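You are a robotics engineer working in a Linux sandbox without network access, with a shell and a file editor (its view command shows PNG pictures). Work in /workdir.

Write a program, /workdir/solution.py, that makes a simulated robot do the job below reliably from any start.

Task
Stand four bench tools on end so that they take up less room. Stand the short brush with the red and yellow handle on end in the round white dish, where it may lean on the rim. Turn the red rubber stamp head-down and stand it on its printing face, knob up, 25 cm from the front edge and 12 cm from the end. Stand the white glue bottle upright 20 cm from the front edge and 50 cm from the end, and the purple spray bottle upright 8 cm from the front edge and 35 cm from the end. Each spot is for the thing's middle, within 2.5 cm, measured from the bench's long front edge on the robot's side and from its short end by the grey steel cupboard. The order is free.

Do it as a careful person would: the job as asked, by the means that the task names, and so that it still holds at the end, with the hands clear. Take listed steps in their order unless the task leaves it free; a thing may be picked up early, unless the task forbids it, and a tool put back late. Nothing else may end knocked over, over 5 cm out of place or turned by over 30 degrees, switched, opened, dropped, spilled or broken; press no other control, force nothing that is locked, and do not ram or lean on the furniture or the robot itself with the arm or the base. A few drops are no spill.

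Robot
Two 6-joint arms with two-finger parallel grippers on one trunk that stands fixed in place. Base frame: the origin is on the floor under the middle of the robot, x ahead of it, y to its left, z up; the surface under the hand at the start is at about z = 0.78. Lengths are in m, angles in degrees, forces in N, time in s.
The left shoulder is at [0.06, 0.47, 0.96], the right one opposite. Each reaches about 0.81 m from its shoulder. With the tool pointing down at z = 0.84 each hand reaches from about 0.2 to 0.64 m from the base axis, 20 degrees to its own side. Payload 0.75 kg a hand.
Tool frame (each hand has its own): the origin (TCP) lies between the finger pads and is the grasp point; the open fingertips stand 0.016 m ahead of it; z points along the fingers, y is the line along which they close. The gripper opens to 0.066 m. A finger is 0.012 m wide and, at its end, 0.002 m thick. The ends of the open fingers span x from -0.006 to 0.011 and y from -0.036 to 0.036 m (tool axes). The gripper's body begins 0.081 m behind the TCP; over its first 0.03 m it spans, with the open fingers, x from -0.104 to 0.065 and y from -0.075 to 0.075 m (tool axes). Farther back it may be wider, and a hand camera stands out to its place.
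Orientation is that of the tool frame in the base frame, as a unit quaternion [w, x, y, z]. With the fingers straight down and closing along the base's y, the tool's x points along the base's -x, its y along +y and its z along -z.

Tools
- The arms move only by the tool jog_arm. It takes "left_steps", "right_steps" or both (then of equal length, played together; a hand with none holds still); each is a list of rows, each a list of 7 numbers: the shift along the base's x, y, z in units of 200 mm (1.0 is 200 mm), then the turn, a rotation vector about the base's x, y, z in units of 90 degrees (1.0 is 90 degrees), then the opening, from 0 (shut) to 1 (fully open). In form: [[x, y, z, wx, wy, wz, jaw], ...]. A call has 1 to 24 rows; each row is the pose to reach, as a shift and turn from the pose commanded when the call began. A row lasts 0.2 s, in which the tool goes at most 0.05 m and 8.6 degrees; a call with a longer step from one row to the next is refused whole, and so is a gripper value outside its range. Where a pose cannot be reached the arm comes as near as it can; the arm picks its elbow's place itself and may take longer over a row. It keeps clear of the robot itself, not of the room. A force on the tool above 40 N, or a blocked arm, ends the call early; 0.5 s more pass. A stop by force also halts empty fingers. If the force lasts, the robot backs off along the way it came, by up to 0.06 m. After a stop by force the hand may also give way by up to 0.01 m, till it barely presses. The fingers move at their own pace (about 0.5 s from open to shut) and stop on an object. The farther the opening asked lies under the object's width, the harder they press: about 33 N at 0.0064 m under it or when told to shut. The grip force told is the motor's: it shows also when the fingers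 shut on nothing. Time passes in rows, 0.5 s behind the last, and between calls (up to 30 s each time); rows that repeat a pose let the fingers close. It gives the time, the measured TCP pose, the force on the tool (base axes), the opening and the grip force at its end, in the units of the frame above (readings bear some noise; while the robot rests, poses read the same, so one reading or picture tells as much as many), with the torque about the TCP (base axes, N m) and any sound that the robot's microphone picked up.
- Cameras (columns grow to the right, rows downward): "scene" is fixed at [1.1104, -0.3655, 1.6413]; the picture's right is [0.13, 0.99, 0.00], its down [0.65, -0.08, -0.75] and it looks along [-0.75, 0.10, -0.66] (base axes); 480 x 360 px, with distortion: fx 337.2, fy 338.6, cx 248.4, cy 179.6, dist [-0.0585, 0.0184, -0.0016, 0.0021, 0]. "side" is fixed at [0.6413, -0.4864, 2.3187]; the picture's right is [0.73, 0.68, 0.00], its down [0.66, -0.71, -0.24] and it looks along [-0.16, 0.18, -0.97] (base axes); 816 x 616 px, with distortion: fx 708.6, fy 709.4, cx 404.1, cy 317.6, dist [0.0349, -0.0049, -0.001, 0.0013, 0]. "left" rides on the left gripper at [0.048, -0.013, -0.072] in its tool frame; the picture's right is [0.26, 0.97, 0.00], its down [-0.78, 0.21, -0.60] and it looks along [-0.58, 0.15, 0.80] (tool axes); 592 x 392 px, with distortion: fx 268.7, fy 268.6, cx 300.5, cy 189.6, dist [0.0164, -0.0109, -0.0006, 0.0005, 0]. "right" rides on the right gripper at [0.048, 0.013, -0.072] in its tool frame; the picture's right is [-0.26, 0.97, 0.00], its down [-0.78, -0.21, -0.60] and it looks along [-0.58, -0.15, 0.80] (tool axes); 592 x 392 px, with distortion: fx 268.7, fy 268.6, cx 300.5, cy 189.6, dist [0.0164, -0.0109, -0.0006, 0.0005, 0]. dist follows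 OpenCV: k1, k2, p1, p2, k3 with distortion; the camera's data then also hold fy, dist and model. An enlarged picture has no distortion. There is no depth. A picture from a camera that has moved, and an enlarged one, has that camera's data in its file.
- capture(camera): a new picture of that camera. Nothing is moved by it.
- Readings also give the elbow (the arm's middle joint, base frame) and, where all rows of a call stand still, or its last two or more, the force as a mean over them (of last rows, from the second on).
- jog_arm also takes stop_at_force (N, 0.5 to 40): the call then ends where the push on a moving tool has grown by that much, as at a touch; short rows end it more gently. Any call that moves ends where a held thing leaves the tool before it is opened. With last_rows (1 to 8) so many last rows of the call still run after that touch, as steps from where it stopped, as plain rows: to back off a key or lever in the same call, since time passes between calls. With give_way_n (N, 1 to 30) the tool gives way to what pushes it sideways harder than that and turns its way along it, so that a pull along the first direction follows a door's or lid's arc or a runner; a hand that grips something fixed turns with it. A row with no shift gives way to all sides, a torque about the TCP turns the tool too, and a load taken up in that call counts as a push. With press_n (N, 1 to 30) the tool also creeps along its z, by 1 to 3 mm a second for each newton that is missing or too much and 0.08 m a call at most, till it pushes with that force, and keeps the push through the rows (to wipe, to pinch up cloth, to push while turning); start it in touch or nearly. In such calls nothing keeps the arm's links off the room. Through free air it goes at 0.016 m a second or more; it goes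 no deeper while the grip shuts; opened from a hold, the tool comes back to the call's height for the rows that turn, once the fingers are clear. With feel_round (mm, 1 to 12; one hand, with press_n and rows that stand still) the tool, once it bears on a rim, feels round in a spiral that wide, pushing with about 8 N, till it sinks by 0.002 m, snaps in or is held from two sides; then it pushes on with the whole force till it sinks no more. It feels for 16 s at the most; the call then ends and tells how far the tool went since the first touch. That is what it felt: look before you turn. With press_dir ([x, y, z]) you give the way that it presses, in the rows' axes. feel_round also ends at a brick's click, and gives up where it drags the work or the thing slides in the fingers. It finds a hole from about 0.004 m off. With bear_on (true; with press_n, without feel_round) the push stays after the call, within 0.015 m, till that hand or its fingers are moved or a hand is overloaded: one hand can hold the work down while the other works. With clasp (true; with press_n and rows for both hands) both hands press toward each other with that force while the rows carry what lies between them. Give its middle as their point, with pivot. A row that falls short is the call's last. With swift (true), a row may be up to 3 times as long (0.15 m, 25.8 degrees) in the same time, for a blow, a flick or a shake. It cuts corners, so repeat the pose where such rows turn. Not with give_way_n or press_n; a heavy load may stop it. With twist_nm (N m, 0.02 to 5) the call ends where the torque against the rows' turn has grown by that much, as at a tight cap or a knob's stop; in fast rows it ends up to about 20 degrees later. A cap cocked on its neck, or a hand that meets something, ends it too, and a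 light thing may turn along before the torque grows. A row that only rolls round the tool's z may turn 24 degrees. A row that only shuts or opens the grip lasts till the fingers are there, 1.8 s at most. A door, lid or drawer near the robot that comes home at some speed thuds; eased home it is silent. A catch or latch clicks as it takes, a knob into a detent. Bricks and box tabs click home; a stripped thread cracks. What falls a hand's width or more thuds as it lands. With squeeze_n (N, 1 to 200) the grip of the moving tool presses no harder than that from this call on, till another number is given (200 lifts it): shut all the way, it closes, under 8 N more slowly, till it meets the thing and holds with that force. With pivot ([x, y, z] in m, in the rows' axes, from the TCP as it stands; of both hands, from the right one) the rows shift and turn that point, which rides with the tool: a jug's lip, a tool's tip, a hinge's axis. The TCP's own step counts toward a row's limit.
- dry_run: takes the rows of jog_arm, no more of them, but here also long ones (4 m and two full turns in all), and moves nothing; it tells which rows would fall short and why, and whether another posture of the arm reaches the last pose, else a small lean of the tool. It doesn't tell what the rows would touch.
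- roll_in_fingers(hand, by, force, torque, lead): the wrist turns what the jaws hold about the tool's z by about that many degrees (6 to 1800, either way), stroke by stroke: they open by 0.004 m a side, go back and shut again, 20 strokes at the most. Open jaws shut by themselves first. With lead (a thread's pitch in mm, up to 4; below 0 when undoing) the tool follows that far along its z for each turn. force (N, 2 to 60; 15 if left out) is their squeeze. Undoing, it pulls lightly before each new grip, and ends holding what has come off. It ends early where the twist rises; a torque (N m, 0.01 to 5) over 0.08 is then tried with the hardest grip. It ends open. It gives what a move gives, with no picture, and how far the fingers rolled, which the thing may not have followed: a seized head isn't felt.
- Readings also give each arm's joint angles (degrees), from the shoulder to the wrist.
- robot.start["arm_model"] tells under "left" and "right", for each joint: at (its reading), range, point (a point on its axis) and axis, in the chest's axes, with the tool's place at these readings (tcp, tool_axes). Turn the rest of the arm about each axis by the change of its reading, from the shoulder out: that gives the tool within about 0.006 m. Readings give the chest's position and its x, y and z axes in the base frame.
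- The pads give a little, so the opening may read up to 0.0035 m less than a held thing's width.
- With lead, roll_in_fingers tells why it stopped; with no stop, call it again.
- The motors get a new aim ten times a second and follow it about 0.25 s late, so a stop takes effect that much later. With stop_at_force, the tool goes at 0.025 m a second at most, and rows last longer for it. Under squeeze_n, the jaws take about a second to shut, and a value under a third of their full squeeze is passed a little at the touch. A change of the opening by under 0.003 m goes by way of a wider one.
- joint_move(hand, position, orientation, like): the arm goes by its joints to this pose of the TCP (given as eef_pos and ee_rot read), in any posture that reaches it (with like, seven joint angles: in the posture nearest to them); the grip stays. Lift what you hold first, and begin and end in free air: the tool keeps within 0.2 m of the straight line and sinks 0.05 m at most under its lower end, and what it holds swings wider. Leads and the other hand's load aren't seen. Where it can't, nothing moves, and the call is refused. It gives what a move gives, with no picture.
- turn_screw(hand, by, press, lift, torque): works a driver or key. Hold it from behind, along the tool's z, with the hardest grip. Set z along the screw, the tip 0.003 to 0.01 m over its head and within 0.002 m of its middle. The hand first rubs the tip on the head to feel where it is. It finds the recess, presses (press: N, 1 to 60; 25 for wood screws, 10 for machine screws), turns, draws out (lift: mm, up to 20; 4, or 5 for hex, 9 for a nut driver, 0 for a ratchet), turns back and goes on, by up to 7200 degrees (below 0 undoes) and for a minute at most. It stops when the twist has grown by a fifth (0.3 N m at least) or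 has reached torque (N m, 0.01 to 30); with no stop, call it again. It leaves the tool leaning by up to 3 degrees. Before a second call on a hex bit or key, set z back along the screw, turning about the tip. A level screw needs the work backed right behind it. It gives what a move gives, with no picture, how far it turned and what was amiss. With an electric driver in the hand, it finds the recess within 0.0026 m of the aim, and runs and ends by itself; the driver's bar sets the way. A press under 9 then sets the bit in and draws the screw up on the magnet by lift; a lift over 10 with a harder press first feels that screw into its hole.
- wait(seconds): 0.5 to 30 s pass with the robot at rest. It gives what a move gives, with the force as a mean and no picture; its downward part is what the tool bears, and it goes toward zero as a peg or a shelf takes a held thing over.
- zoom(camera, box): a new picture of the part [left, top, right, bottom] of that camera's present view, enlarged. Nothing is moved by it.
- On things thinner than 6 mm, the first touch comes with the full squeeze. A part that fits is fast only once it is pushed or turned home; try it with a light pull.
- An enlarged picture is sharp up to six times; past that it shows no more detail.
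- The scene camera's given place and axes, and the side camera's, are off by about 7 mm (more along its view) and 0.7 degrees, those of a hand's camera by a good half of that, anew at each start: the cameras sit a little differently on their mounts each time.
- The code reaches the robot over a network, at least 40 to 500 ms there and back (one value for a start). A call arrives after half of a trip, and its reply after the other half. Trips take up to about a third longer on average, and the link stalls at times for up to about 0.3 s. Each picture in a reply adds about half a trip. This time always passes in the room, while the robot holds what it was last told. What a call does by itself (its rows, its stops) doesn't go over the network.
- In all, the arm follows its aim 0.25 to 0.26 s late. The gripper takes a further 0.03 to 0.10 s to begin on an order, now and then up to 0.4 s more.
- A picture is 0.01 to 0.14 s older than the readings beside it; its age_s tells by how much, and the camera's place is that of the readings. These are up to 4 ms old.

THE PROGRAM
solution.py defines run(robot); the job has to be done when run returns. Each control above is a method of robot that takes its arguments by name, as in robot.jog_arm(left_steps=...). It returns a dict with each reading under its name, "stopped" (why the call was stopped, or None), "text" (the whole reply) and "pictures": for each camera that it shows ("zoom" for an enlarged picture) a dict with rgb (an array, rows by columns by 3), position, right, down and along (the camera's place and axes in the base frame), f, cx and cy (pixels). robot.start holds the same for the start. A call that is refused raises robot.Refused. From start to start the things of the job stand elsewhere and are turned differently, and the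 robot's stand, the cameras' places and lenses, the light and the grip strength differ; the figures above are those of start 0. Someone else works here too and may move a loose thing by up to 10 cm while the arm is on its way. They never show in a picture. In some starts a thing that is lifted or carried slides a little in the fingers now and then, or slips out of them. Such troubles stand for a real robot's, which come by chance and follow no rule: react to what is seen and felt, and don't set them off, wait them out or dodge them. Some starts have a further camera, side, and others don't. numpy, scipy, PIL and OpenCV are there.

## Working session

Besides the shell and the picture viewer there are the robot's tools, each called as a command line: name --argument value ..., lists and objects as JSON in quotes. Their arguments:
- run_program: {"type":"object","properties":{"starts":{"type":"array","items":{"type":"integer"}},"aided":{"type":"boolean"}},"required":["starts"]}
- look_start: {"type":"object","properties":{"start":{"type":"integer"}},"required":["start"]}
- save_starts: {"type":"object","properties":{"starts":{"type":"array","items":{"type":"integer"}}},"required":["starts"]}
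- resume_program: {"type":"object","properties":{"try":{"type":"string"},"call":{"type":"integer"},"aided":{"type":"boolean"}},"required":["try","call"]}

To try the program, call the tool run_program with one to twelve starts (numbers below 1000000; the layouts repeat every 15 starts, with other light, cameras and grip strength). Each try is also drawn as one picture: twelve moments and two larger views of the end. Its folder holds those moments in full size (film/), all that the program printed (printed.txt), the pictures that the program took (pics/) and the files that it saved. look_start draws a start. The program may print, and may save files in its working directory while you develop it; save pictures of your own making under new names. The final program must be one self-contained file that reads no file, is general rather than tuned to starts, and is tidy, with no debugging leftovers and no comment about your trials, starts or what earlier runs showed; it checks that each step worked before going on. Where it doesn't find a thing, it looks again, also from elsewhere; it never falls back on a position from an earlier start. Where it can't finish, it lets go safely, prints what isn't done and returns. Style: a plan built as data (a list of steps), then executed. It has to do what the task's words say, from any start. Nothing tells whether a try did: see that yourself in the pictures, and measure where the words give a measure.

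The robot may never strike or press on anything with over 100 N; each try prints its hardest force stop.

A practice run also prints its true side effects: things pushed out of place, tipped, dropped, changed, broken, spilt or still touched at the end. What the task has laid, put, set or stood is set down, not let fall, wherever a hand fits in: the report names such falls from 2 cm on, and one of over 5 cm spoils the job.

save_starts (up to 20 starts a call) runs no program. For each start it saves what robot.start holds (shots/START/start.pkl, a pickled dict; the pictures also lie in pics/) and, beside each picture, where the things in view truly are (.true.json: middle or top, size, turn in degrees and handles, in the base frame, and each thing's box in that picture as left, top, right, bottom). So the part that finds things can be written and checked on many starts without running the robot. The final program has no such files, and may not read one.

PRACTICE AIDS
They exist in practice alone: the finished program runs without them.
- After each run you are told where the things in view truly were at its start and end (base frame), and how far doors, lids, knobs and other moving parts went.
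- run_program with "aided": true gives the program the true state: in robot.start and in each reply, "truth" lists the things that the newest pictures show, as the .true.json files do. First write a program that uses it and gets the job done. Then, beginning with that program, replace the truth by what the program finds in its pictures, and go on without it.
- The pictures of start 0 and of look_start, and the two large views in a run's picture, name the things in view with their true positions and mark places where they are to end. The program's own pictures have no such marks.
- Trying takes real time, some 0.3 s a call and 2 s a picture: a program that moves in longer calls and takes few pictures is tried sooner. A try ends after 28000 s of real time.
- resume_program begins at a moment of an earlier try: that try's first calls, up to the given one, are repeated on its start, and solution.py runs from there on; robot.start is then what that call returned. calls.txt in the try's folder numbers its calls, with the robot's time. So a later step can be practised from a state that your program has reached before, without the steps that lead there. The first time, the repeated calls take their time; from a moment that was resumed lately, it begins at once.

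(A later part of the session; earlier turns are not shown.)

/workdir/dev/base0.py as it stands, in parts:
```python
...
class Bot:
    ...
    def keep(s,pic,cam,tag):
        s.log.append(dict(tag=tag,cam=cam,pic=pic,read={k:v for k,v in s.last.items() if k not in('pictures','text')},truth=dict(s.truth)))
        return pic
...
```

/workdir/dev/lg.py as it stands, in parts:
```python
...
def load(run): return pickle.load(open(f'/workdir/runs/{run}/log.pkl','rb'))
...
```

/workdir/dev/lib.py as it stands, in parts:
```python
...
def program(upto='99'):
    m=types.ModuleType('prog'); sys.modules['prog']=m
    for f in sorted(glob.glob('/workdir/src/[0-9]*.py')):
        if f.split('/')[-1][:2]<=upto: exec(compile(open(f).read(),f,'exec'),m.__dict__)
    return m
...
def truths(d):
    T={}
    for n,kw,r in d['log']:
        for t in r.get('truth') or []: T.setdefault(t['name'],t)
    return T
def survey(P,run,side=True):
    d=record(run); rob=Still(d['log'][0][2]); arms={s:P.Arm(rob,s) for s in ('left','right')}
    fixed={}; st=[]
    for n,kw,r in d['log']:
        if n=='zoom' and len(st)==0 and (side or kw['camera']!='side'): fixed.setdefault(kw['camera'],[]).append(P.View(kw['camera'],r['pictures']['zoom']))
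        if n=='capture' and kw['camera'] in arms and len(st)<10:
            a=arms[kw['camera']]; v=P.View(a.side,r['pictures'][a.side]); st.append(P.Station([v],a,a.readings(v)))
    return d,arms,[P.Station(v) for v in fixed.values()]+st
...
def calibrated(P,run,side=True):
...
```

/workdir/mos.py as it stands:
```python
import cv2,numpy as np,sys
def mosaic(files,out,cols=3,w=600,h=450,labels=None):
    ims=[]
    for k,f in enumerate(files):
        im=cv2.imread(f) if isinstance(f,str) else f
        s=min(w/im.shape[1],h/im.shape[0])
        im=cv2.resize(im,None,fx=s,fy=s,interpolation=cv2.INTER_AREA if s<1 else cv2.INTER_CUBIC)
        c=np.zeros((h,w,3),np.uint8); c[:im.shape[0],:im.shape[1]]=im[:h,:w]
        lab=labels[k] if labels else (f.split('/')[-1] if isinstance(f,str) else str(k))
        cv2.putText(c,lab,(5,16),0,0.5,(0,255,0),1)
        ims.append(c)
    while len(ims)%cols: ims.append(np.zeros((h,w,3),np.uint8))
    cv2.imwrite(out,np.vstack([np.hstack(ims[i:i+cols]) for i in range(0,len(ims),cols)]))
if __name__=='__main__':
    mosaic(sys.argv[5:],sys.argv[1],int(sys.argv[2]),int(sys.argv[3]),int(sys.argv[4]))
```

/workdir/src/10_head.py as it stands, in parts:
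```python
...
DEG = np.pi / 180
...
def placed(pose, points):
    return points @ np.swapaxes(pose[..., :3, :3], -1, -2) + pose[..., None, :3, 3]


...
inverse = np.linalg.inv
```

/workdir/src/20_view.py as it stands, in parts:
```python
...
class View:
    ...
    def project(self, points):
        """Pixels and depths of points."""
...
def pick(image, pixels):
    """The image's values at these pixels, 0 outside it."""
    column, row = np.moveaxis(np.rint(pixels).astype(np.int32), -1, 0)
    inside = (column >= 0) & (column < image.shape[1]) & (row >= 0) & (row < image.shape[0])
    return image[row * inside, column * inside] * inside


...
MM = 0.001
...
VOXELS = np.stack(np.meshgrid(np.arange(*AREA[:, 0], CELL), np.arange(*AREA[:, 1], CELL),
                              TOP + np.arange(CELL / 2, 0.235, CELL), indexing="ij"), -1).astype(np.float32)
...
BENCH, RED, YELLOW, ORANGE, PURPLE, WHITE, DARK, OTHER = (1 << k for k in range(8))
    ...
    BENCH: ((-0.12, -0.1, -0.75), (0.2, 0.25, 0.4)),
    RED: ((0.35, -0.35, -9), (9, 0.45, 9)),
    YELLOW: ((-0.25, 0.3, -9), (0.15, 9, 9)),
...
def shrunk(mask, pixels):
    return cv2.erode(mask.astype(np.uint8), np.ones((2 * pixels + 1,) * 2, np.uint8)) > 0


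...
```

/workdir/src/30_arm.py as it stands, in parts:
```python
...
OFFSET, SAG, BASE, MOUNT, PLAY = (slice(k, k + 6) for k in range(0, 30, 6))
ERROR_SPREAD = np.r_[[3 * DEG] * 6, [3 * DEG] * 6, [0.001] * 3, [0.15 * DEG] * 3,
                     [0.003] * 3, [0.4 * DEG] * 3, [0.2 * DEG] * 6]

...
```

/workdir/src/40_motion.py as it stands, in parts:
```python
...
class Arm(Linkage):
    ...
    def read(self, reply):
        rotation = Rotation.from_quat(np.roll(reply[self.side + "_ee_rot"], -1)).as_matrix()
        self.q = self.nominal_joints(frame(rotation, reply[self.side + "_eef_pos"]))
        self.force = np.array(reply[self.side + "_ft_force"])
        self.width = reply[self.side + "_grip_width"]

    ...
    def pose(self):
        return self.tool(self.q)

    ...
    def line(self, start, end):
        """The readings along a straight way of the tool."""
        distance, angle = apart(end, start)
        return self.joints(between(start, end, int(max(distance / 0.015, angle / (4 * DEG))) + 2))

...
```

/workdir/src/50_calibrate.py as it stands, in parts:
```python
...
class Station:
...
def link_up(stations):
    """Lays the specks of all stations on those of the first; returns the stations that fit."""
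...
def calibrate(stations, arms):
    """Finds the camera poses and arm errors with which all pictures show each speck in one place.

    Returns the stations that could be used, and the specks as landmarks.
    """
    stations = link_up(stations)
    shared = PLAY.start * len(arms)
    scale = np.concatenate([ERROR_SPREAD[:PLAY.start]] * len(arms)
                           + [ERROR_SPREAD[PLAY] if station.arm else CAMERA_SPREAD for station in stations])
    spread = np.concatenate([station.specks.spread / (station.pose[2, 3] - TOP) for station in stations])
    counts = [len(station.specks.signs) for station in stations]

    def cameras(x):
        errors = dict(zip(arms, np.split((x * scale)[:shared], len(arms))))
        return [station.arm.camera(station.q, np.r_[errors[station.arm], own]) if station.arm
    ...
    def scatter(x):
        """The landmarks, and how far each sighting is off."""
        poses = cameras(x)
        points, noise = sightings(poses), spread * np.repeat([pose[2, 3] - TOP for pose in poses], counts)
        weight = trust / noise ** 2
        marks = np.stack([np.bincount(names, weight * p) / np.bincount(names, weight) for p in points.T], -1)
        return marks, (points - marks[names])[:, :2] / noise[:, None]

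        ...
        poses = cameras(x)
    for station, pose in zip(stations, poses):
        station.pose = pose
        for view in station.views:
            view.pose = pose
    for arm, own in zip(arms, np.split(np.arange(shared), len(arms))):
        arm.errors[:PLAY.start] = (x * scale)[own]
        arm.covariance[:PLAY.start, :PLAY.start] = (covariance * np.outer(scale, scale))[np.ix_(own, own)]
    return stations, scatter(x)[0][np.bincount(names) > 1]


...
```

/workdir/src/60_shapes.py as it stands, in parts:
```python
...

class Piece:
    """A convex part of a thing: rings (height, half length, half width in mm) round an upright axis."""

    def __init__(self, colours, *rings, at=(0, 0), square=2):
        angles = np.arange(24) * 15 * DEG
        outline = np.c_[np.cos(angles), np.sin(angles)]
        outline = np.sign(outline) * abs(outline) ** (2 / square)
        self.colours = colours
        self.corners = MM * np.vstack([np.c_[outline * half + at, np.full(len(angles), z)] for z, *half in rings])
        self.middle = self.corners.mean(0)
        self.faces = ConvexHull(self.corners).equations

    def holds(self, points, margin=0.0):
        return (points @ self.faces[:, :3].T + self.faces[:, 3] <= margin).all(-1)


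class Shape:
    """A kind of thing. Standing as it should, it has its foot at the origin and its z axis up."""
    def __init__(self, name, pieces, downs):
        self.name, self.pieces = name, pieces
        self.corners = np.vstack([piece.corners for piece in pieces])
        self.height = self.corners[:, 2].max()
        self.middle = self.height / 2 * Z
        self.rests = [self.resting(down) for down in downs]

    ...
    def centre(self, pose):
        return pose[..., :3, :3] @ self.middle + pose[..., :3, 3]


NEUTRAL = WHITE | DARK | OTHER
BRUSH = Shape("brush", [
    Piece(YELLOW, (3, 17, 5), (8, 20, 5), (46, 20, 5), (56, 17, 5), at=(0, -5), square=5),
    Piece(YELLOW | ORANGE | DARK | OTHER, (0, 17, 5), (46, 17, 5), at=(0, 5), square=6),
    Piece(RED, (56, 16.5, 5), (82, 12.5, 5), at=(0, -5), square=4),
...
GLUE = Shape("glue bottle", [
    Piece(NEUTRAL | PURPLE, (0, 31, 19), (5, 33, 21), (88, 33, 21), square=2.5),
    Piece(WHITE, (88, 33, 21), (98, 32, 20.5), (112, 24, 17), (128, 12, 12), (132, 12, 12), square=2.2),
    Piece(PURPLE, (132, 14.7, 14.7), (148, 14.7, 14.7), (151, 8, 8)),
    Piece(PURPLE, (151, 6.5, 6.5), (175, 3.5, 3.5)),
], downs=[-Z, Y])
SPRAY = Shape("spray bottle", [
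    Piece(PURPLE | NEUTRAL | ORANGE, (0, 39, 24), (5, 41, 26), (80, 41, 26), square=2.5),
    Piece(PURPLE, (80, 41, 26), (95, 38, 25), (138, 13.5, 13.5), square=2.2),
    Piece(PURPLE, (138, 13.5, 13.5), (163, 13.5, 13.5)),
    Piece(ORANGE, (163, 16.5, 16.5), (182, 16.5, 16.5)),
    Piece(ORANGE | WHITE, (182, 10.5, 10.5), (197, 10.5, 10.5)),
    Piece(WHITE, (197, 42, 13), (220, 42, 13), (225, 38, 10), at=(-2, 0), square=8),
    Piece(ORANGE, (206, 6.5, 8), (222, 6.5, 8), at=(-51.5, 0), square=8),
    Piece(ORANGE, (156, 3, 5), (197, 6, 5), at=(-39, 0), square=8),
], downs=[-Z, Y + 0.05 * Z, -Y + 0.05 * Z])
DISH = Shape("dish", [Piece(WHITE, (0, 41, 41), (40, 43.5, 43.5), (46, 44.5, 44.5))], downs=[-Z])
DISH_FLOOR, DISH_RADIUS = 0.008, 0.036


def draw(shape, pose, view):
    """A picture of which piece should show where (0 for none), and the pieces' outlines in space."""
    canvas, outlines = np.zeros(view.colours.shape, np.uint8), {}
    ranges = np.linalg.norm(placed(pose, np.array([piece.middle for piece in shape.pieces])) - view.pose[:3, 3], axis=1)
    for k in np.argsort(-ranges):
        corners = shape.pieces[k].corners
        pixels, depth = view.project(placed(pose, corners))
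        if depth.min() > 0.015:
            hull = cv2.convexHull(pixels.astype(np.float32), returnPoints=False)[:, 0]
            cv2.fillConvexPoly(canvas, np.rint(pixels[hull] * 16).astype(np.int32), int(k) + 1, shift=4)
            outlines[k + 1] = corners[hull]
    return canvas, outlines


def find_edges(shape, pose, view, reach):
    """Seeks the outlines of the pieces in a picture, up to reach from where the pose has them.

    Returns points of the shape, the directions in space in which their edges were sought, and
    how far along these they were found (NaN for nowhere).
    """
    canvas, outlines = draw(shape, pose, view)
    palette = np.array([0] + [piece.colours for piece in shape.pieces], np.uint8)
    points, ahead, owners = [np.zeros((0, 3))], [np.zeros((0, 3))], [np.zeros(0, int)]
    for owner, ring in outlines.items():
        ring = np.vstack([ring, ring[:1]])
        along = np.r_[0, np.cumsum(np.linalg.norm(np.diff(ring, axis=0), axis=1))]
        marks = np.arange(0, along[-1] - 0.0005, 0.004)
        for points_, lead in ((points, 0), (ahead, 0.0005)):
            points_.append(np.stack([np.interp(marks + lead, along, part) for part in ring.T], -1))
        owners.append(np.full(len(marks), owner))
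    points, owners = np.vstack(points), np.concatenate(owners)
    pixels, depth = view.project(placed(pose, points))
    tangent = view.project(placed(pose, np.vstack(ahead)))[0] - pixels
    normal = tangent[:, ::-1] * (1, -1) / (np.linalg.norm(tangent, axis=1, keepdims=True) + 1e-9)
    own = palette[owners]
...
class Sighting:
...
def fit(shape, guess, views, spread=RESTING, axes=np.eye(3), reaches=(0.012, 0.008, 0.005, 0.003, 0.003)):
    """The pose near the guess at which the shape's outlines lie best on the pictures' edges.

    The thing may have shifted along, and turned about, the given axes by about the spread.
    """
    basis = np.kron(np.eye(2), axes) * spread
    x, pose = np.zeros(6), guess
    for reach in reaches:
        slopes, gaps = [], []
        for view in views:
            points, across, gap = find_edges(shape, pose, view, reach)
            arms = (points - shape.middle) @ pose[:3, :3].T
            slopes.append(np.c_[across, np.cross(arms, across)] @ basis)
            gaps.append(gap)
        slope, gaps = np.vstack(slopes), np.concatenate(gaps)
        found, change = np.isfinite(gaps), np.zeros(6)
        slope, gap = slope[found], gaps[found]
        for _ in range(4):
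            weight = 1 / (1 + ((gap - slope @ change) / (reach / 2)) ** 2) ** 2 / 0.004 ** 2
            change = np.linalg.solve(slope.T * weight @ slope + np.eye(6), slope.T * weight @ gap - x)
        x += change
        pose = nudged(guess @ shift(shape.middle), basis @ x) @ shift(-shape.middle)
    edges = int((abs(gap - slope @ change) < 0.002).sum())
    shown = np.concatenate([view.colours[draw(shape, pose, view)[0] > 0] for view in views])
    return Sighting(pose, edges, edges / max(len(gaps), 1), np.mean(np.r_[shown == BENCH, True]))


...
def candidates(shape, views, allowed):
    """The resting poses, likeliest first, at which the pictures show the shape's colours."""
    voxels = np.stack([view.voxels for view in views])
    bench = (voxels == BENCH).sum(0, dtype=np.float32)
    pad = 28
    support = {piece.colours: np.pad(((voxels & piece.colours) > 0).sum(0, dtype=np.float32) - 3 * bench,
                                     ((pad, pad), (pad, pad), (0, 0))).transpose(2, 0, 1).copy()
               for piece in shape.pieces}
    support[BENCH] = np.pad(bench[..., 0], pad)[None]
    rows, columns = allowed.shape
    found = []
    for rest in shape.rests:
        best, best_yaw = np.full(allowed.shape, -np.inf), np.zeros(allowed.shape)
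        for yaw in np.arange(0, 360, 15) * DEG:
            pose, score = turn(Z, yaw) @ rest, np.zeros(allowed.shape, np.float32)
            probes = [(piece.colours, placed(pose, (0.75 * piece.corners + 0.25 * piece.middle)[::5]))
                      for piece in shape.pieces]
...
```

View /workdir/v/a.png

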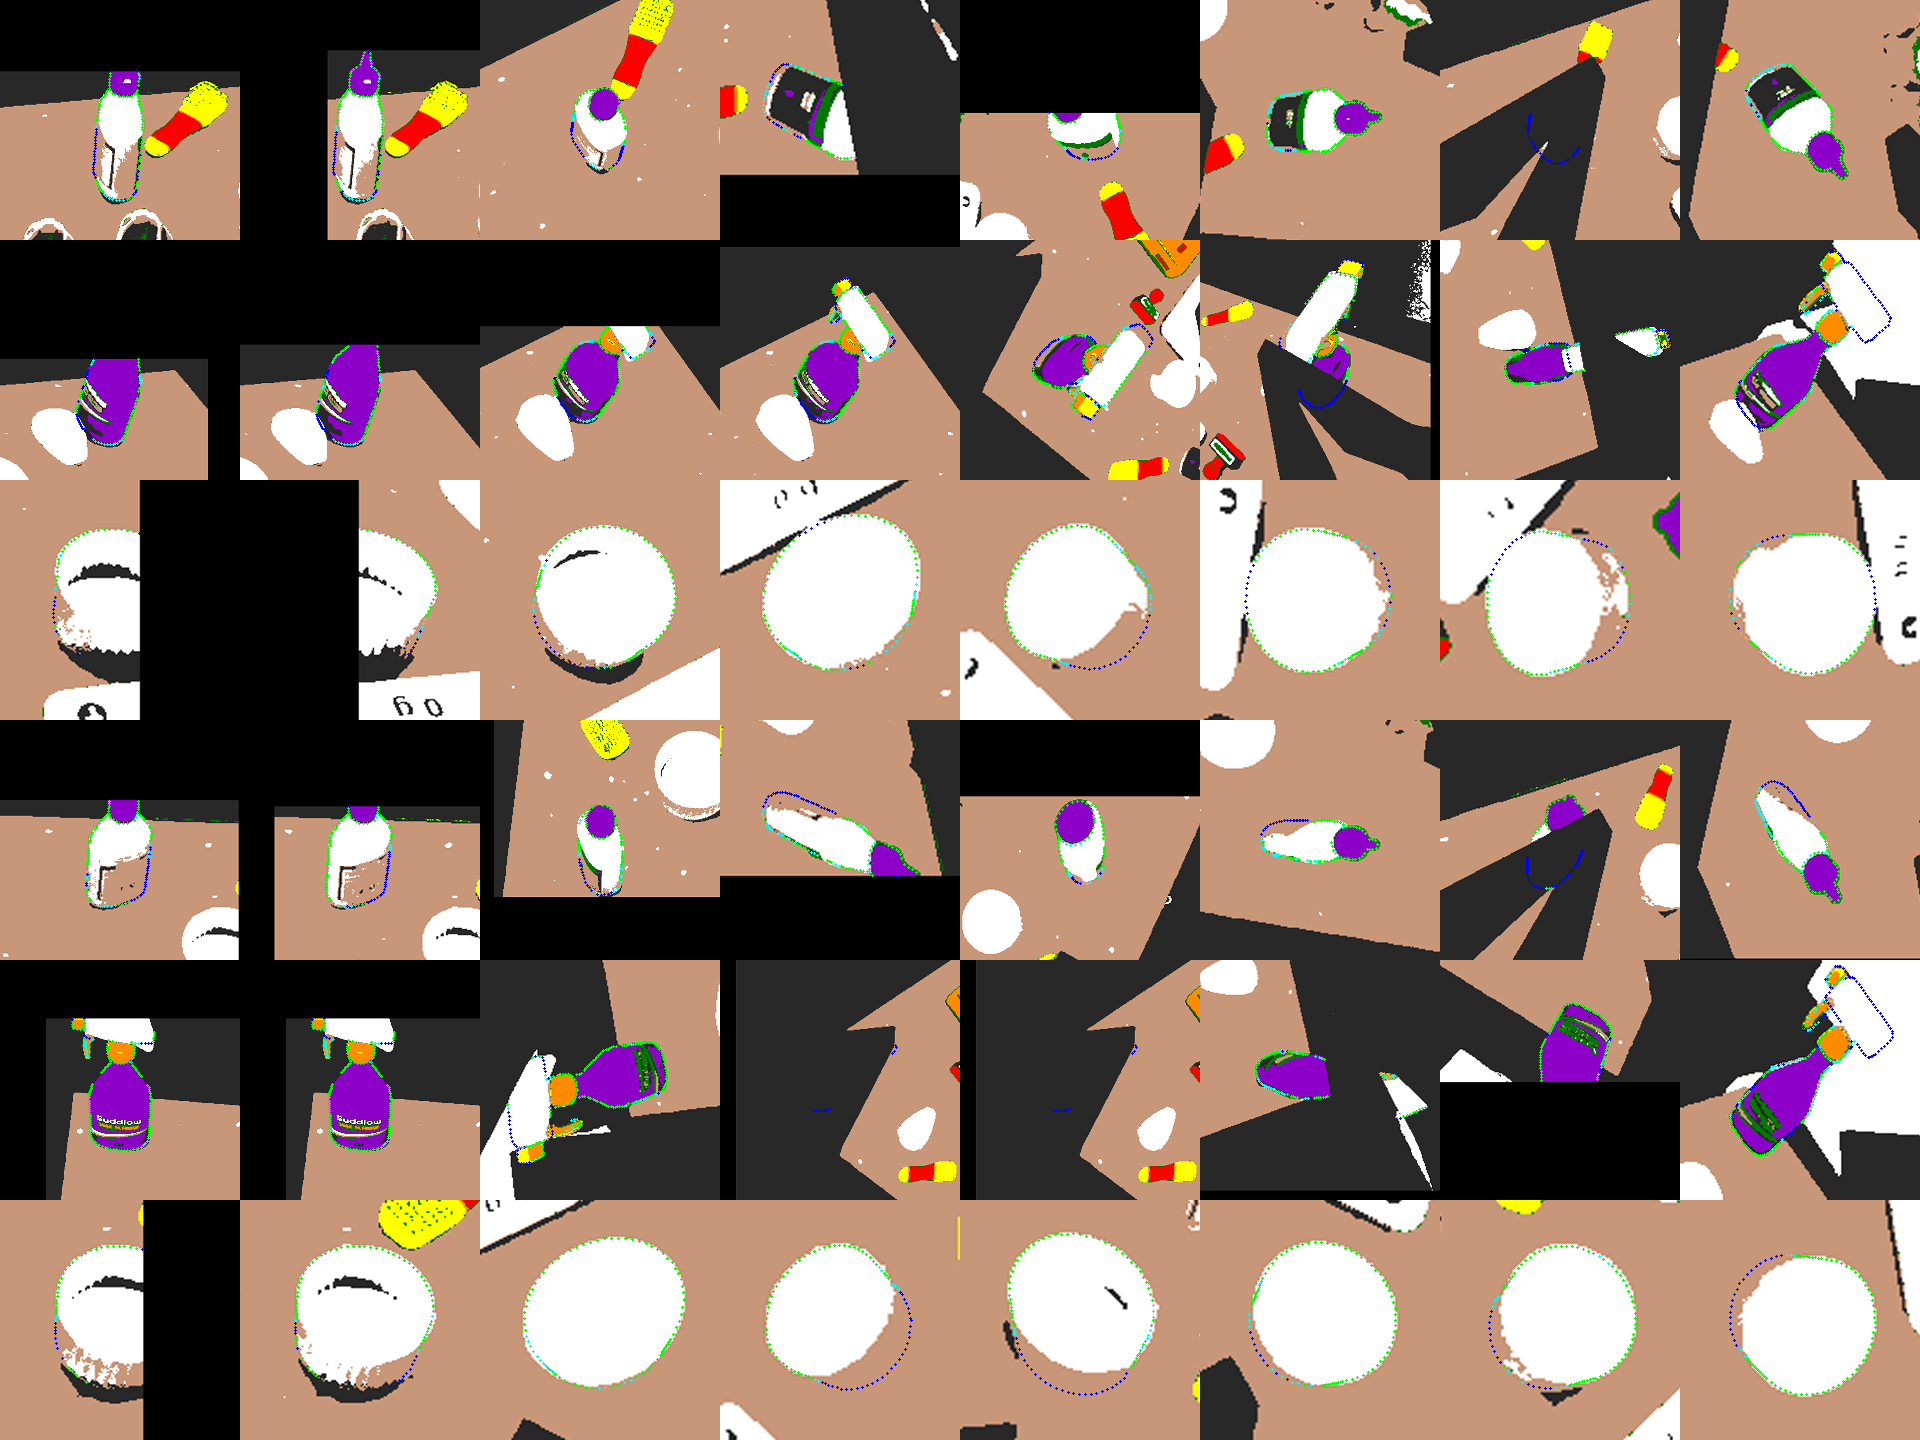

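```bash
cd /workdir; python3 - <<'E'
s=open('src/20_view.py').read()
s=s.replace('''    RED: ((0.35''','''    OTHER: ((-0.12, -0.1, -0.75), (-0.055, 0.02, -0.2)),
    RED: ((0.35''')
open('src/20_view.py','w').write(s)
s=open('src/60_shapes.py').read()
s=s.replace('''NEUTRAL = WHITE | DARK | OTHER
''','''NEUTRAL = WHITE | DARK | OTHER
SHADED_WHITE = NEUTRAL | BENCH      # low white walls take on the colour of the bench
''')
s=s.replace("Piece(NEUTRAL | PURPLE, (0, 31, 19)","Piece(SHADED_WHITE | PURPLE, (0, 31, 19)")
s=s.replace('''DISH = Shape("dish", [Piece(WHITE, (0, 41, 41), (40, 43.5, 43.5), (46, 44.5, 44.5))], downs=[-Z])''','''DISH = Shape("dish", [
    Piece(SHADED_WHITE, (0, 40, 40), (40, 43.5, 43.5)),
    Piece(WHITE, (40, 44.5, 44.5), (46, 44, 44)),
], downs=[-Z])''')
s=s.replace("Piece(WHITE, (197, 42, 13), (220, 42, 13), (225, 38, 10), at=(-2, 0), square=8)","Piece(WHITE, (197, 41, 12.5), (220, 38, 12.5), (225, 34, 10), at=(-4, 0), square=8)")
s=s.replace("Piece(ORANGE, (206, 6.5, 8)","Piece(ORANGE | YELLOW, (206, 6.5, 8)")
s=s.replace('''    for owner, ring in outlines.items():
''','''    for owner, ring in outlines.items():
        if palette[owner] & BENCH:
            continue
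''')
s=s.replace('''        self.corners = np.vstack([piece.corners for piece in pieces])
''','''        self.corners = np.vstack([piece.corners for piece in pieces])
        self.palette = np.array([0] + [piece.colours for piece in pieces], np.uint8)
''')
s=s.replace('''    palette = np.array([0] + [piece.colours for piece in shape.pieces], np.uint8)
''','''    palette = shape.palette
''')
s=s.replace('''    shown = np.concatenate([view.colours[draw(shape, pose, view)[0] > 0] for view in views])
    return Sighting(pose, edges, edges / max(len(gaps), 1), np.mean(np.r_[shown == BENCH, True]))
''','''    distinct = (shape.palette > 0) & (shape.palette & BENCH == 0)
    shown = np.concatenate([view.colours[distinct[draw(shape, pose, view)[0]]] for view in views])
    return Sighting(pose, edges, edges / max(len(gaps), 1), np.mean(np.r_[shown[shown > 0] == BENCH, True]))
''')
s=s.replace("               for piece in shape.pieces}\n","               for piece in shape.pieces if not piece.colours & BENCH}\n")
s=s.replace("                      for piece in shape.pieces]\n            outline","                      for piece in shape.pieces if piece.colours in support]\n            outline")
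open('src/60_shapes.py','w').write(s)
E
cat > /tmp/f3.py <<'E'
from dev.lib import *
P=program('60'); side=sys.argv[1]=='1'; out={}
for run in RUNS:
  d,c,views=calibrated(P,run,side); T=truths(d); allowed=np.ones(P.VOXELS.shape[:2],bool); line=run[4:]; e0=np.array(T['bench end']['top'])+[-0.17,0.24,0]
  for sh in (P.BRUSH,P.STAMP,P.GLUE,P.SPRAY,P.DISH):
    S=[P.fit(sh,p,views) for p in P.candidates(sh,views,allowed)[:5]]; k=int(np.argmax([s.share-2*s.bare for s in S])); s=S[k]
    tr=np.array(T[NAMES[sh.name]]['centre'])+([0.0085,0,0] if sh is P.SPRAY else 0)
    e=(sh.centre(s.pose)-tr)*1e3; out[run,sh.name]=s.pose
    line+=f' |{k} {e[0]:3.0f}{e[1]:3.0f} {s.share:.2f} {s.bare:.2f}/{max([o.share for o in S if o is not s]+[0]):.2f}'
  g=(P.placed(c['B'],np.array([[0.15,-0.3,0]]))[0]-e0-[0.15,-0.3,0])*1e3
  print(line,'| bench %3.0f%3.0f'%(g[0],g[1]),flush=True)
pickle.dump(out,open(f'/tmp/cal/things{int(side)}.pkl','wb'))
E
export OMP_NUM_THREADS=1 OPENBLAS_NUM_THREADS=1; python3 /tmp/f3.py 1 > /tmp/o1 2>&1 & python3 /tmp/f3.py 0 > /tmp/o0 2>&1; wait; cat /tmp/o1; echo; tail -n 8 /tmp/o0
```

```text
start0 |2  -1 -2 0.81 0.04/0.56 |0   2 -3 0.82 0.04/0.37 |0  -4 -3 0.93 0.01/0.10 |0   1 -2 0.58 0.05/0.06 |0  -1 -1 0.75 0.01/0.13 | bench   2 -1
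start1 |1  -2 -2 0.77 0.05/0.55 |0  -0 -3 0.80 0.04/0.37 |0  -2 -2 0.93 0.01/0.15 |0  -1 -3 0.57 0.05/0.07 |0  -2 -2 0.80 0.00/0.12 | bench   1 -3
start2 |1   3  3 0.73 0.06/0.50 |0   2  6 0.76 0.06/0.37 |0   8  3 0.83 0.01/0.15 |0   1  2 0.48 0.13/0.06 |0   4  4 0.84 0.00/0.09 | bench   5  3
start18 |1   7  3 0.75 0.04/0.50 |0   7  3 0.78 0.04/0.58 |0   7  3 0.86 0.01/0.20 |0   6  1 0.65 0.05/0.07 |0   7  3 0.82 0.00/0.08 | bench  10  1
start19 |1   1 -1 0.74 0.03/0.42 |0   2 -2 0.77 0.04/0.39 |0   0 -1 0.86 0.01/0.10 |0   1 -1 0.61 0.04/0.05 |0   1 -2 0.78 0.01/0.14 | bench   4 -2
start20 |0  -6  0 0.78 0.03/0.55 |0  -5  1 0.84 0.05/0.62 |0  -6  1 0.94 0.01/0.12 |0  -7 -0 0.66 0.05/0.06 |0  -5  1 0.80 0.00/0.16 | bench  -4 -0
start21 |1   8 -5 0.76 0.05/0.44 |0  12-10 0.71 0.04/0.38 |0   5 -5 0.92 0.02/0.11 |0  13 -7 0.58 0.03/0.09 |0   8 -7 0.72 0.01/0.11 | bench  11 -8
start22 |1   3  2 0.77 0.05/0.51 |0   2  0 0.75 0.04/0.34 |0   2  3 0.87 0.01/0.12 |0   2 -1 0.65 0.03/0.17 |1   2  2 0.94 0.00/0.94 | bench   6 -1
start23 |0   4  1 0.80 0.03/0.55 |0   5  2 0.80 0.04/0.58 |0   4  1 0.92 0.01/0.11 |0   2  1 0.62 0.02/0.07 |0   5  0 0.75 0.01/0.15 | bench   6  2
start24 |0   6 -1 0.79 0.04/0.57 |0   7  2 0.83 0.05/0.44 |0   7 -1 0.91 0.01/0.19 |0   5  0 0.58 0.05/0.06 |0   6  2 0.70 0.01/0.12 | bench   7  2
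start25 |0   5 -1 0.73 0.01/0.49 |0   6  1 0.81 0.04/0.56 |0   6 -1 0.92 0.01/0.07 |0   4 -1 0.66 0.05/0.07 |0   5  0 0.90 0.00/0.11 | bench   6 -0
start26 |0  -3  0 0.74 0.02/0.59 |0  -1  2 0.78 0.04/0.31 |0  -1 -1 0.92 0.01/0.11 |0  -4  0 0.65 0.04/0.07 |0  -1 -0 0.69 0.00/0.09 | bench  -2  2
start27 |0   1  1 0.77 0.08/0.51 |0  -0  2 0.78 0.04/0.53 |0   2  2 0.92 0.01/0.17 |0  -1 -1 0.61 0.05/0.06 |0  -0  2 0.93 0.00/0.13 | bench   1 -0
start28 |1  -8 -2 0.77 0.07/0.54 |0  -7  0 0.77 0.05/0.32 |0  -7 -1 0.91 0.01/0.09 |0  -9 -1 0.64 0.06/0.07 |0  -7 -0 0.96 0.00/0.10 | bench  -7 -1
start29 |0   3  0 0.73 0.05/0.47 |0   5  1 0.80 0.04/0.59 |0   3  1 0.93 0.01/0.08 |0   3  1 0.65 0.04/0.07 |0   4  1 0.92 0.01/0.08 | bench   6  1

start22 |1   3  2 0.76 0.04/0.50 |0   2  1 0.73 0.06/0.34 |0   2  3 0.87 0.01/0.12 |0   2 -1 0.63 0.04/0.12 |0   3  2 0.93 0.00/0.09 | bench   7 -1
start23 |0   4  1 0.77 0.03/0.54 |0   5  3 0.79 0.05/0.60 |0   4  1 0.90 0.01/0.07 |0   2  2 0.58 0.02/0.06 |0   6  0 0.73 0.01/0.72 | bench   6  3
start24 |0   6 -1 0.76 0.03/0.51 |0   7  2 0.83 0.05/0.43 |0   7 -1 0.90 0.01/0.24 |0   4  0 0.56 0.04/0.08 |0   7  2 0.72 0.01/0.10 | bench   7  3
start25 |0   6 -0 0.72 0.01/0.47 |0   6  1 0.81 0.05/0.56 |0   7 -1 0.92 0.01/0.17 |0   3 -0 0.67 0.04/0.07 |0   7  0 0.90 0.00/0.11 | bench   6  1
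start26 |0  -3  0 0.71 0.03/0.51 |0  -2  2 0.74 0.04/0.27 |0  -1 -0 0.87 0.01/0.10 |0  -4 -0 0.61 0.04/0.09 |0  -2 -1 0.71 0.01/0.11 | bench  -2  2
start27 |1   1  1 0.76 0.06/0.49 |0  -0  2 0.74 0.06/0.51 |1   2  2 0.89 0.02/0.15 |0  -1 -1 0.58 0.05/0.07 |0   0  1 0.91 0.00/0.14 | bench   2 -0
start28 |0  -8 -2 0.76 0.07/0.49 |0  -7  0 0.72 0.05/0.32 |0  -7 -1 0.88 0.01/0.07 |0  -9 -1 0.61 0.04/0.05 |0  -7 -0 0.94 0.01/0.12 | bench  -7 -0
start29 |0   3  0 0.72 0.05/0.45 |0   5  1 0.80 0.05/0.61 |0   3  1 0.92 0.01/0.10 |0   2  2 0.62 0.05/0.08 |0   4  1 0.89 0.01/0.07 | bench   6  2
```

```bash
cd /workdir; cat > /tmp/g1.py <<'E'
from dev.lib import *
import re
P=program('50')
src=open('src/50_calibrate.py').read().replace("    return stations, scatter(x)[0]","    global LAST; LAST=(x,scale,covariance,miss,slope)\n    return stations, scatter(x)[0]")
src=src.replace("    stations = link_up(stations)\n","")
exec(src,P.__dict__)
E0=P.ERROR_SPREAD.copy()
for run in sys.argv[1:]:
    c=pickle.load(open(f'/tmp/cal/{run}_1.pkl','rb'))
    for name,ch in (('now',{}),('base5',{12:.005,13:.005,14:.005}),('base5+rot',{12:.005,13:.005,14:.005,15:.01,16:.01,17:.01}),('play.1',{k:.1*P.DEG for k in range(24,30)}),('play.4',{k:.4*P.DEG for k in range(24,30)})):
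        P.ERROR_SPREAD[:]=E0
        for k,v in ch.items(): P.ERROR_SPREAD[k]=v
        if name=='now': d,arms,st=survey(P,run,True); poses0=[s.pose for s in st]
        for s,p in zip(st,c['poses']): s.pose=p
        used,marks=P.calibrate(st,list(arms.values())); x,scale,cov,miss,slope=P.LAST
        g=P.placed(st[0].pose@P.inverse(c['poses'][0]),np.array([[0.35,0,0.78]]))[0]-[0.35,0,0.78]
        e=x*scale
        print(run[4:],name.ljust(9),'-2logZ %.1f'%(miss@miss+x@x-np.linalg.slogdet(cov)[1]),'x2 %.0f'%(x@x),'shift',(g*1e3).round(1),'base',(e[12:15]*1e3).round(1),(e[36:39]*1e3).round(1),(e[15:18]/P.DEG).round(1),(e[39:42]/P.DEG).round(1),'play',(e[60:].reshape(-1,6).std(0)/P.DEG).round(2),'cam',(e[48:51]*1e3).round(),(e[54:57]*1e3).round(),flush=True)
E
export OMP_NUM_THREADS=1 OPENBLAS_NUM_THREADS=1; python3 /tmp/g1.py 010_start21 010_start28 > /tmp/o1 2>&1 & python3 /tmp/g1.py 010_start18 009_start2 > /tmp/o0 2>&1; wait; cat /tmp/o1 /tmp/o0
```

```text
start21 now       -2logZ 851.8 x2 24 shift [-0.  0. -0.] base [-0.7  0.5 -0.4] [ 0.6  0.  -0.2] [ 0.  0. -0.] [ 0.   0.1 -0. ] play [0.04 0.05 0.04 0.05 0.04 0.05] cam [  2. -14.  -1.] [  5. -13.  -4.]
start21 base5     -2logZ 852.5 x2 17 shift [-1.9  3.9  0.6] base [-7.4  3.3 -0.3] [ 2.1  2.3 -0.4] [ 0.  0. -0.] [ 0.   0.1 -0. ] play [0.03 0.05 0.03 0.05 0.03 0.04] cam [ 4. -5. -0.] [ 6. -6. -3.]
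start21 base5+rot -2logZ 857.1 x2 16 shift [-2.   4.   0.2] base [-7.3  3.2 -0.5] [ 2.   2.2 -0.6] [ 0.2  0.2 -0. ] [-0.   0.2 -0. ] play [0.03 0.03 0.03 0.03 0.03 0.03] cam [ 4. -5. -1.] [ 6. -6. -3.]
start21 play.1    -2logZ 820.4 x2 28 shift [ 0.4 -0.6  0.1] base [-0.8  0.6 -0.4] [ 0.6  0.  -0.2] [ 0.1  0.  -0. ] [ 0.   0.1 -0. ] play [0.02 0.03 0.02 0.03 0.02 0.03] cam [  2. -15.  -1.] [  5. -14.  -3.]
start21 play.4    -2logZ 888.6 x2 21 shift [-0.5  1.2 -0.4] base [-0.7  0.4 -0.4] [ 0.5  0.  -0. ] [ 0. -0. -0.] [ 0.  0. -0.] play [0.11 0.08 0.07 0.1  0.08 0.09] cam [  2. -12.  -1.] [  5. -11.  -4.]
start28 now       -2logZ 795.6 x2 16 shift [-0.1  0.1 -0.1] base [ 0.2 -0.1 -0.1] [ 0.1  0.1 -0. ] [ 0.  -0.1  0. ] [-0. -0.  0.] play [0.04 0.05 0.04 0.03 0.04 0.04] cam [-9.  4. -5.] [-6. -0.  7.]
start28 base5     -2logZ 802.9 x2 15 shift [ 1.9 -0.4 -0.7] base [ 3.8 -0.7 -0.4] [ 2.   0.  -0.2] [ 0.  -0.1  0. ] [-0. -0.  0.] play [0.04 0.05 0.03 0.03 0.04 0.04] cam [-7.  2. -5.] [-4. -1.  6.]
start28 base5+rot -2logZ 807.8 x2 15 shift [ 1.9 -0.4 -0.6] base [ 3.9 -0.7 -0.3] [ 2.  -0.  -0.2] [-0.  -0.2  0. ] [-0.1 -0.1  0. ] play [0.04 0.03 0.02 0.03 0.04 0.04] cam [-7.  2. -5.] [-5. -1.  6.]
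start28 play.1    -2logZ 766.6 x2 19 shift [-0.8 -0.  -0.5] base [ 0.2 -0.2 -0.2] [ 0.1  0.1 -0.1] [ 0.  -0.1  0. ] [-0.1 -0.1  0. ] play [0.03 0.03 0.02 0.03 0.03 0.02] cam [-9.  4. -5.] [-7. -0.  6.]
start28 play.4    -2logZ 833.5 x2 14 shift [0.4 0.4 0.2] base [ 0.2 -0.1  0.1] [ 0.1  0.  -0. ] [-0. -0.  0.] [-0. -0.  0.] play [0.06 0.08 0.06 0.04 0.07 0.05] cam [-8.  4. -5.] [-6.  0.  7.]
start18 now       -2logZ 786.8 x2 26 shift [ 0. -0.  0.] base [ 0.3 -0.2 -0.7] [-0.6  0.   0.2] [ 0. -0. -0.] [ 0.  -0.1 -0. ] play [0.04 0.04 0.02 0.04 0.04 0.05] cam [13.  4. 13.] [ 3.  3. -4.]
start18 base5     -2logZ 790.6 x2 21 shift [-2.  -0.7 -0.6] base [ 1.8 -1.1 -2.2] [-4.9  0.   0.4] [ 0. -0. -0.] [ 0. -0. -0.] play [0.03 0.04 0.03 0.03 0.04 0.02] cam [ 7.  1. 12.] [-1.  2. -5.]
start18 base5+rot -2logZ 795.8 x2 21 shift [-2.1 -0.7 -0.6] base [ 1.8 -1.1 -2.3] [-4.8  0.   0.5] [ 0.1 -0.  -0. ] [ 0.1 -0.2 -0. ] play [0.03 0.04 0.03 0.03 0.04 0.02] cam [ 7.  1. 12.] [-1.  2. -5.]
start18 play.1    -2logZ 757.7 x2 30 shift [0.1 0.3 0.3] base [ 0.3 -0.3 -0.9] [-0.7  0.1  0.3] [ 0. -0. -0.] [-0.  -0.1 -0. ] play [0.02 0.03 0.01 0.03 0.03 0.02] cam [14.  5. 13.] [ 4.  3. -3.]
start18 play.4    -2logZ 823.6 x2 23 shift [-0.4 -0.5 -0.6] base [ 0.2 -0.1 -0.4] [-0.5  0.   0.1] [ 0.  0. -0.] [ 0.  -0.1 -0. ] play [0.13 0.08 0.07 0.05 0.1  0.1 ] cam [12.  3. 12.] [ 2.  2. -5.]
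start2 now       -2logZ 850.1 x2 21 shift [-0.  0. -0.] base [ 0.4 -0.1  0.3] [-0.6 -0.2 -0.3] [ 0. -0.  0.] [0. 0. 0.] play [0.05 0.04 0.04 0.04 0.04 0.04] cam [  7.  10. -10.] [4. 2. 0.]
start2 base5     -2logZ 853.6 x2 17 shift [-1.2 -2.9  0.1] base [ 3.1 -0.6  0.7] [-5.9 -0.9 -0.5] [ 0. -0. -0.] [0. 0. 0.] play [0.04 0.04 0.03 0.04 0.04 0.03] cam [  3.   3. -10.] [3. 0. 0.]
start2 base5+rot -2logZ 859.0 x2 16 shift [-1.2 -2.9  0.1] base [ 3.2 -0.7  0.7] [-6.  -0.9 -0.5] [ 0.1 -0.1 -0. ] [0.1 0.1 0. ] play [0.05 0.03 0.03 0.04 0.03 0.03] cam [  3.   3. -10.] [ 3. -0.  0.]
start2 play.1    -2logZ 821.6 x2 25 shift [ 0.1  0.7 -0.1] base [ 0.4 -0.1  0.3] [-0.6 -0.2 -0.4] [ 0. -0.  0.] [0.1 0.1 0. ] play [0.03 0.03 0.02 0.03 0.03 0.02] cam [  7.  12. -10.] [4. 3. 0.]
start2 play.4    -2logZ 886.8 x2 18 shift [-0.2 -1.   0.2] base [ 0.3 -0.1  0.2] [-0.5 -0.1 -0.2] [0. 0. 0.] [ 0. -0.  0.] play [0.12 0.07 0.08 0.07 0.08 0.07] cam [  6.   9. -10.] [4. 1. 0.]
```

```bash
cd /workdir; cat > /tmp/f4.py <<'E'
from dev.lib import *
P=program('60'); poses=pickle.load(open('/tmp/cal/things1.pkl','rb'))
shapes=[getattr(P,n) for n in sys.argv[1:]]; R={s.name:[] for s in shapes}
for run in RUNS[::2]:
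  d,c,views=calibrated(P,run)
  for sh in shapes:
    pose=P.fit(sh,poses[run,sh.name],views).pose
    for v in views:
        pts,ac,gap=P.find_edges(sh,pose,v,0.007); R[sh.name].append(np.c_[pts,ac@pose[:3,:3],gap])
ims=[]
for sh in shapes:
    r=np.vstack(R[sh.name]); r=r[np.isfinite(r[:,6])]; q=r[:,:3]+r[:,3:6]*r[:,6:]/(r[:,3:6]**2).sum(1,keepdims=True)
    for a,o in ((0,1),(1,0)):
        S=4000; W=int(0.13*S) if a==0 else int(0.075*S); im=np.zeros((int(0.245*S),W,3),np.uint8); px=lambda p:np.c_[p[:,a]*S+W/2,(0.235-p[:,2])*S]
        for t in range(-60,61,10): cv2.line(im,(int(t*S/1e3+W/2),0),(int(t*S/1e3+W/2),9999),(50,50,50))
        for t in range(0,231,10): cv2.line(im,(0,int((235-t)*S/1e3)),(999,int((235-t)*S/1e3)),(50,50,50)); cv2.putText(im,str(t),(0,int((235-t)*S/1e3)),0,0.35,(0,255,0))
        for pc in sh.pieces: cv2.polylines(im,[cv2.convexHull(px(pc.corners).astype(np.int32))],True,(0,160,255))
        m=abs(r[:,3+o])<0.3
        for p in px(q[m]): cv2.circle(im,(int(p[0]),int(p[1])),0,(255,255,255))
        ims.append(im)
cv2.imwrite('v/a.png',np.hstack(ims))
E
python3 /tmp/f4.py SPRAY GLUE
```

```text
(no output)
```

View /workdir/v/a.png

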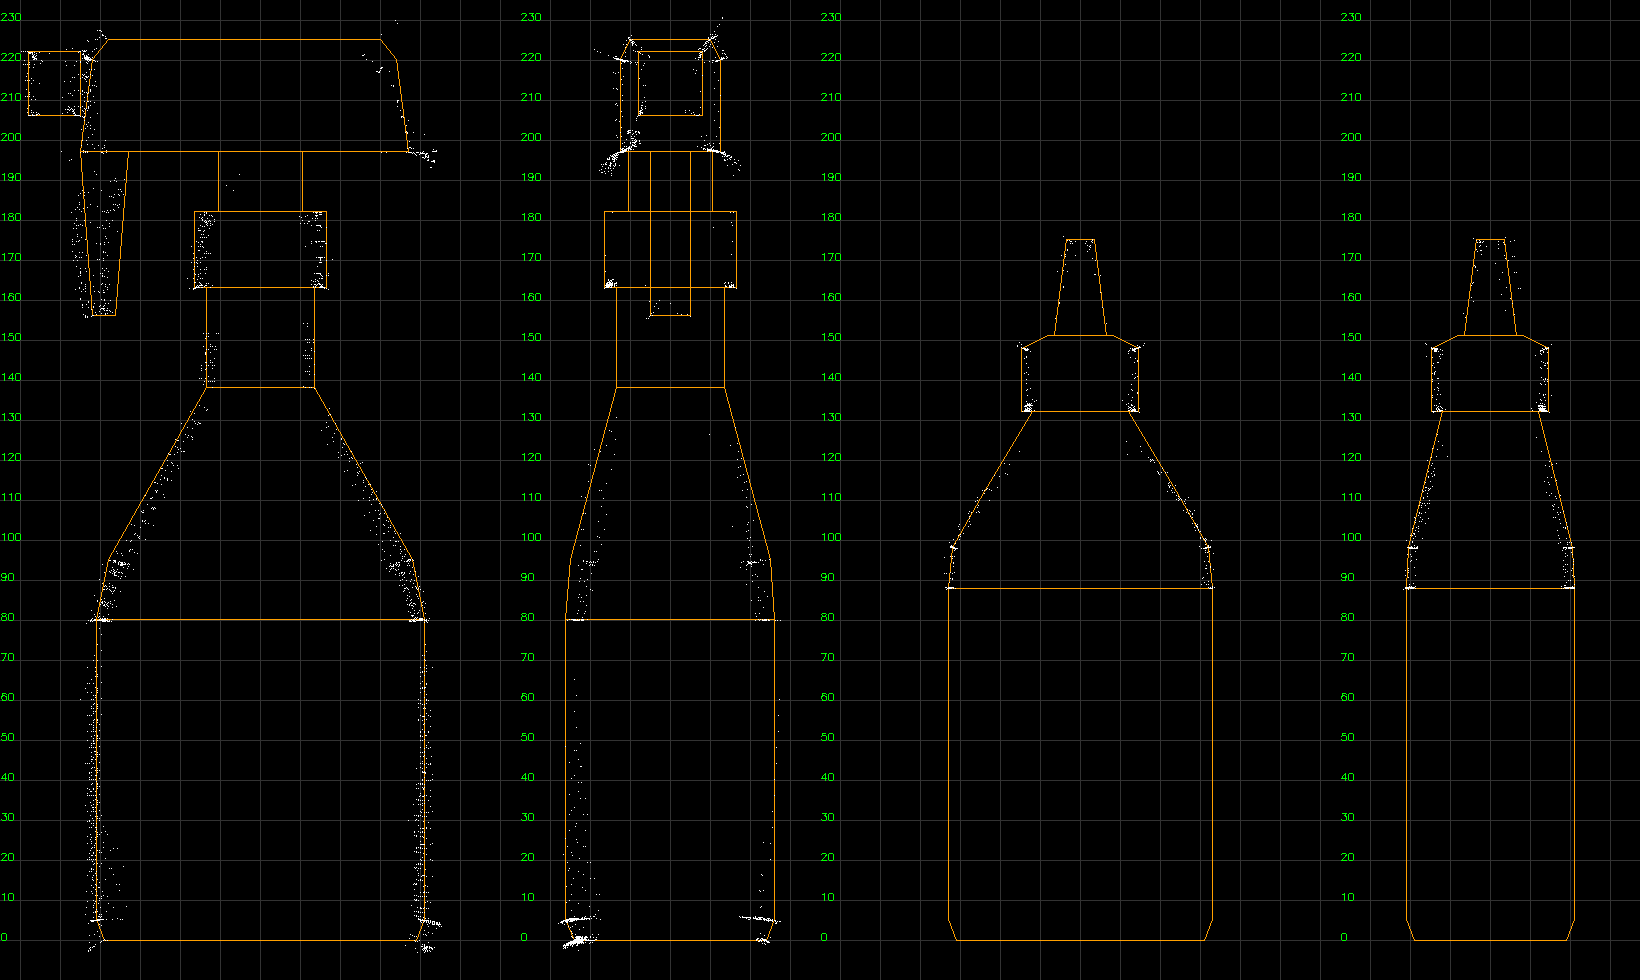

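```bash
cd /workdir; python3 - <<'E'
s=open('src/60_shapes.py').read()
a=s.index('class Piece:'); b=s.index('        self.middle = self.corners.mean(0)')
s=s[:a]+'''class Piece:
    """A convex part of a thing, spanned by level rings: (z, half length, half width[, x]) in mm."""

    def __init__(self, colours, *rings, y=0, square=2):
        angles = np.arange(24) * 15 * DEG
        outline = np.c_[np.cos(angles), np.sin(angles), 0 * angles]
        outline = np.sign(outline) * abs(outline) ** (2 / square)
        self.colours = colours
        self.corners = MM * np.vstack([outline * (length, width, 0) + (sum(x), y, z) for z, length, width, *x in rings])
'''+s[b:]
s=s.replace("at=(0, -5)","y=-5").replace("at=(0, 5)","y=5")
a=s.index('SPRAY = Shape('); b=s.index('], downs=[-Z, Y + 0.05')
s=s[:a]+'''SPRAY = Shape("spray bottle", [
    Piece(PURPLE | NEUTRAL | ORANGE, (0, 39, 23), (5, 41, 25), (80, 41, 25), square=2.2),
    Piece(PURPLE, (80, 40, 24), (95, 35, 21.5), (138, 12.5, 12.5)),
    Piece(PURPLE, (138, 12.5, 12.5), (163, 12.5, 12.5)),
    Piece(ORANGE, (163, 16, 16), (182, 16, 16)),
    Piece(ORANGE | NEUTRAL, (182, 10.5, 10.5), (197, 10.5, 10.5)),
    Piece(WHITE, (197, 41.5, 12.5, -2.5), (220, 35, 12.5, -8), (225, 31, 10, -11), square=8),
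    Piece(WHITE, (182, 3, 11, 39), (197, 9, 12.5, 30), square=8),
    Piece(ORANGE | YELLOW, (206, 6.5, 7.5, -51), (222, 6.5, 7.5, -51), square=8),
    Piece(ORANGE, (156, 3, 5, -43), (197, 5, 5, -38), square=8),
'''+s[b:]
s=s.replace("Piece(WHITE, (88, 33, 21), (98, 32, 20.5), (112, 24, 17), (128, 12, 12), (132, 12, 12), square=2.2)","Piece(WHITE, (88, 32.5, 20.5), (98, 31.5, 20), (130, 11, 11), square=2.2)")
s=s.replace("Piece(PURPLE, (132, 14.7, 14.7), (148, 14.7, 14.7), (151, 8, 8))","Piece(PURPLE, (132, 14.3, 14.3), (148, 14.3, 14.3), (151, 8, 8))")
open('src/60_shapes.py','w').write(s)
s=open('src/30_arm.py').read()
s=s.replace("[0.001] * 3, [0.15 * DEG] * 3,","[0.003] * 3, [0.15 * DEG] * 3,").replace("[0.2 * DEG] * 6]","[0.15 * DEG] * 6]")
open('src/30_arm.py','w').write(s)
E
cat > /tmp/r1.py <<'E'
from dev.lib import *
from mos import mosaic
from scipy import ndimage
P=program('60'); ims=[]
for run,side in (('009_start1',True),('010_start21',False),('010_start28',False)):
    d,c,views=calibrated(P,run,side)
    for mode in (0,1):
        seen=sum((P.pick(P.shrunk(v.colours==P.BENCH,1),v.project(P.VOXELS)[0])).astype(int) for v in views)
        loc=P.placed(P.inverse(c['B']),P.VOXELS[:,:,0].astype(float)); on=(loc[...,0]>0.005)&(loc[...,1]<-0.005)
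        occ=(seen<1+mode)&on[...,None]
        lab,n=ndimage.label(occ); keep=np.unique(lab[:,:,0]); occ=np.isin(lab,keep[keep>0])
        h=(occ*np.arange(1,occ.shape[2]+1)).max(2)*5
        im=cv2.applyColorMap(np.uint8(h/235*255),cv2.COLORMAP_TURBO); im[h==0]=0; im=cv2.resize(im,None,fx=4,fy=4,interpolation=0)
        for i in range(3,h.shape[0],8):
            for j in range(3,h.shape[1],8):
                if 0<h[i,j]<230: cv2.putText(im,str(h[i,j]),(j*4-8,i*4+4),0,0.33,(255,255,255))
        ims.append(im)
mosaic(ims,'v/a.png',2,920,560,['']*6)
E
python3 /tmp/r1.py
```

```text
(no output)
```

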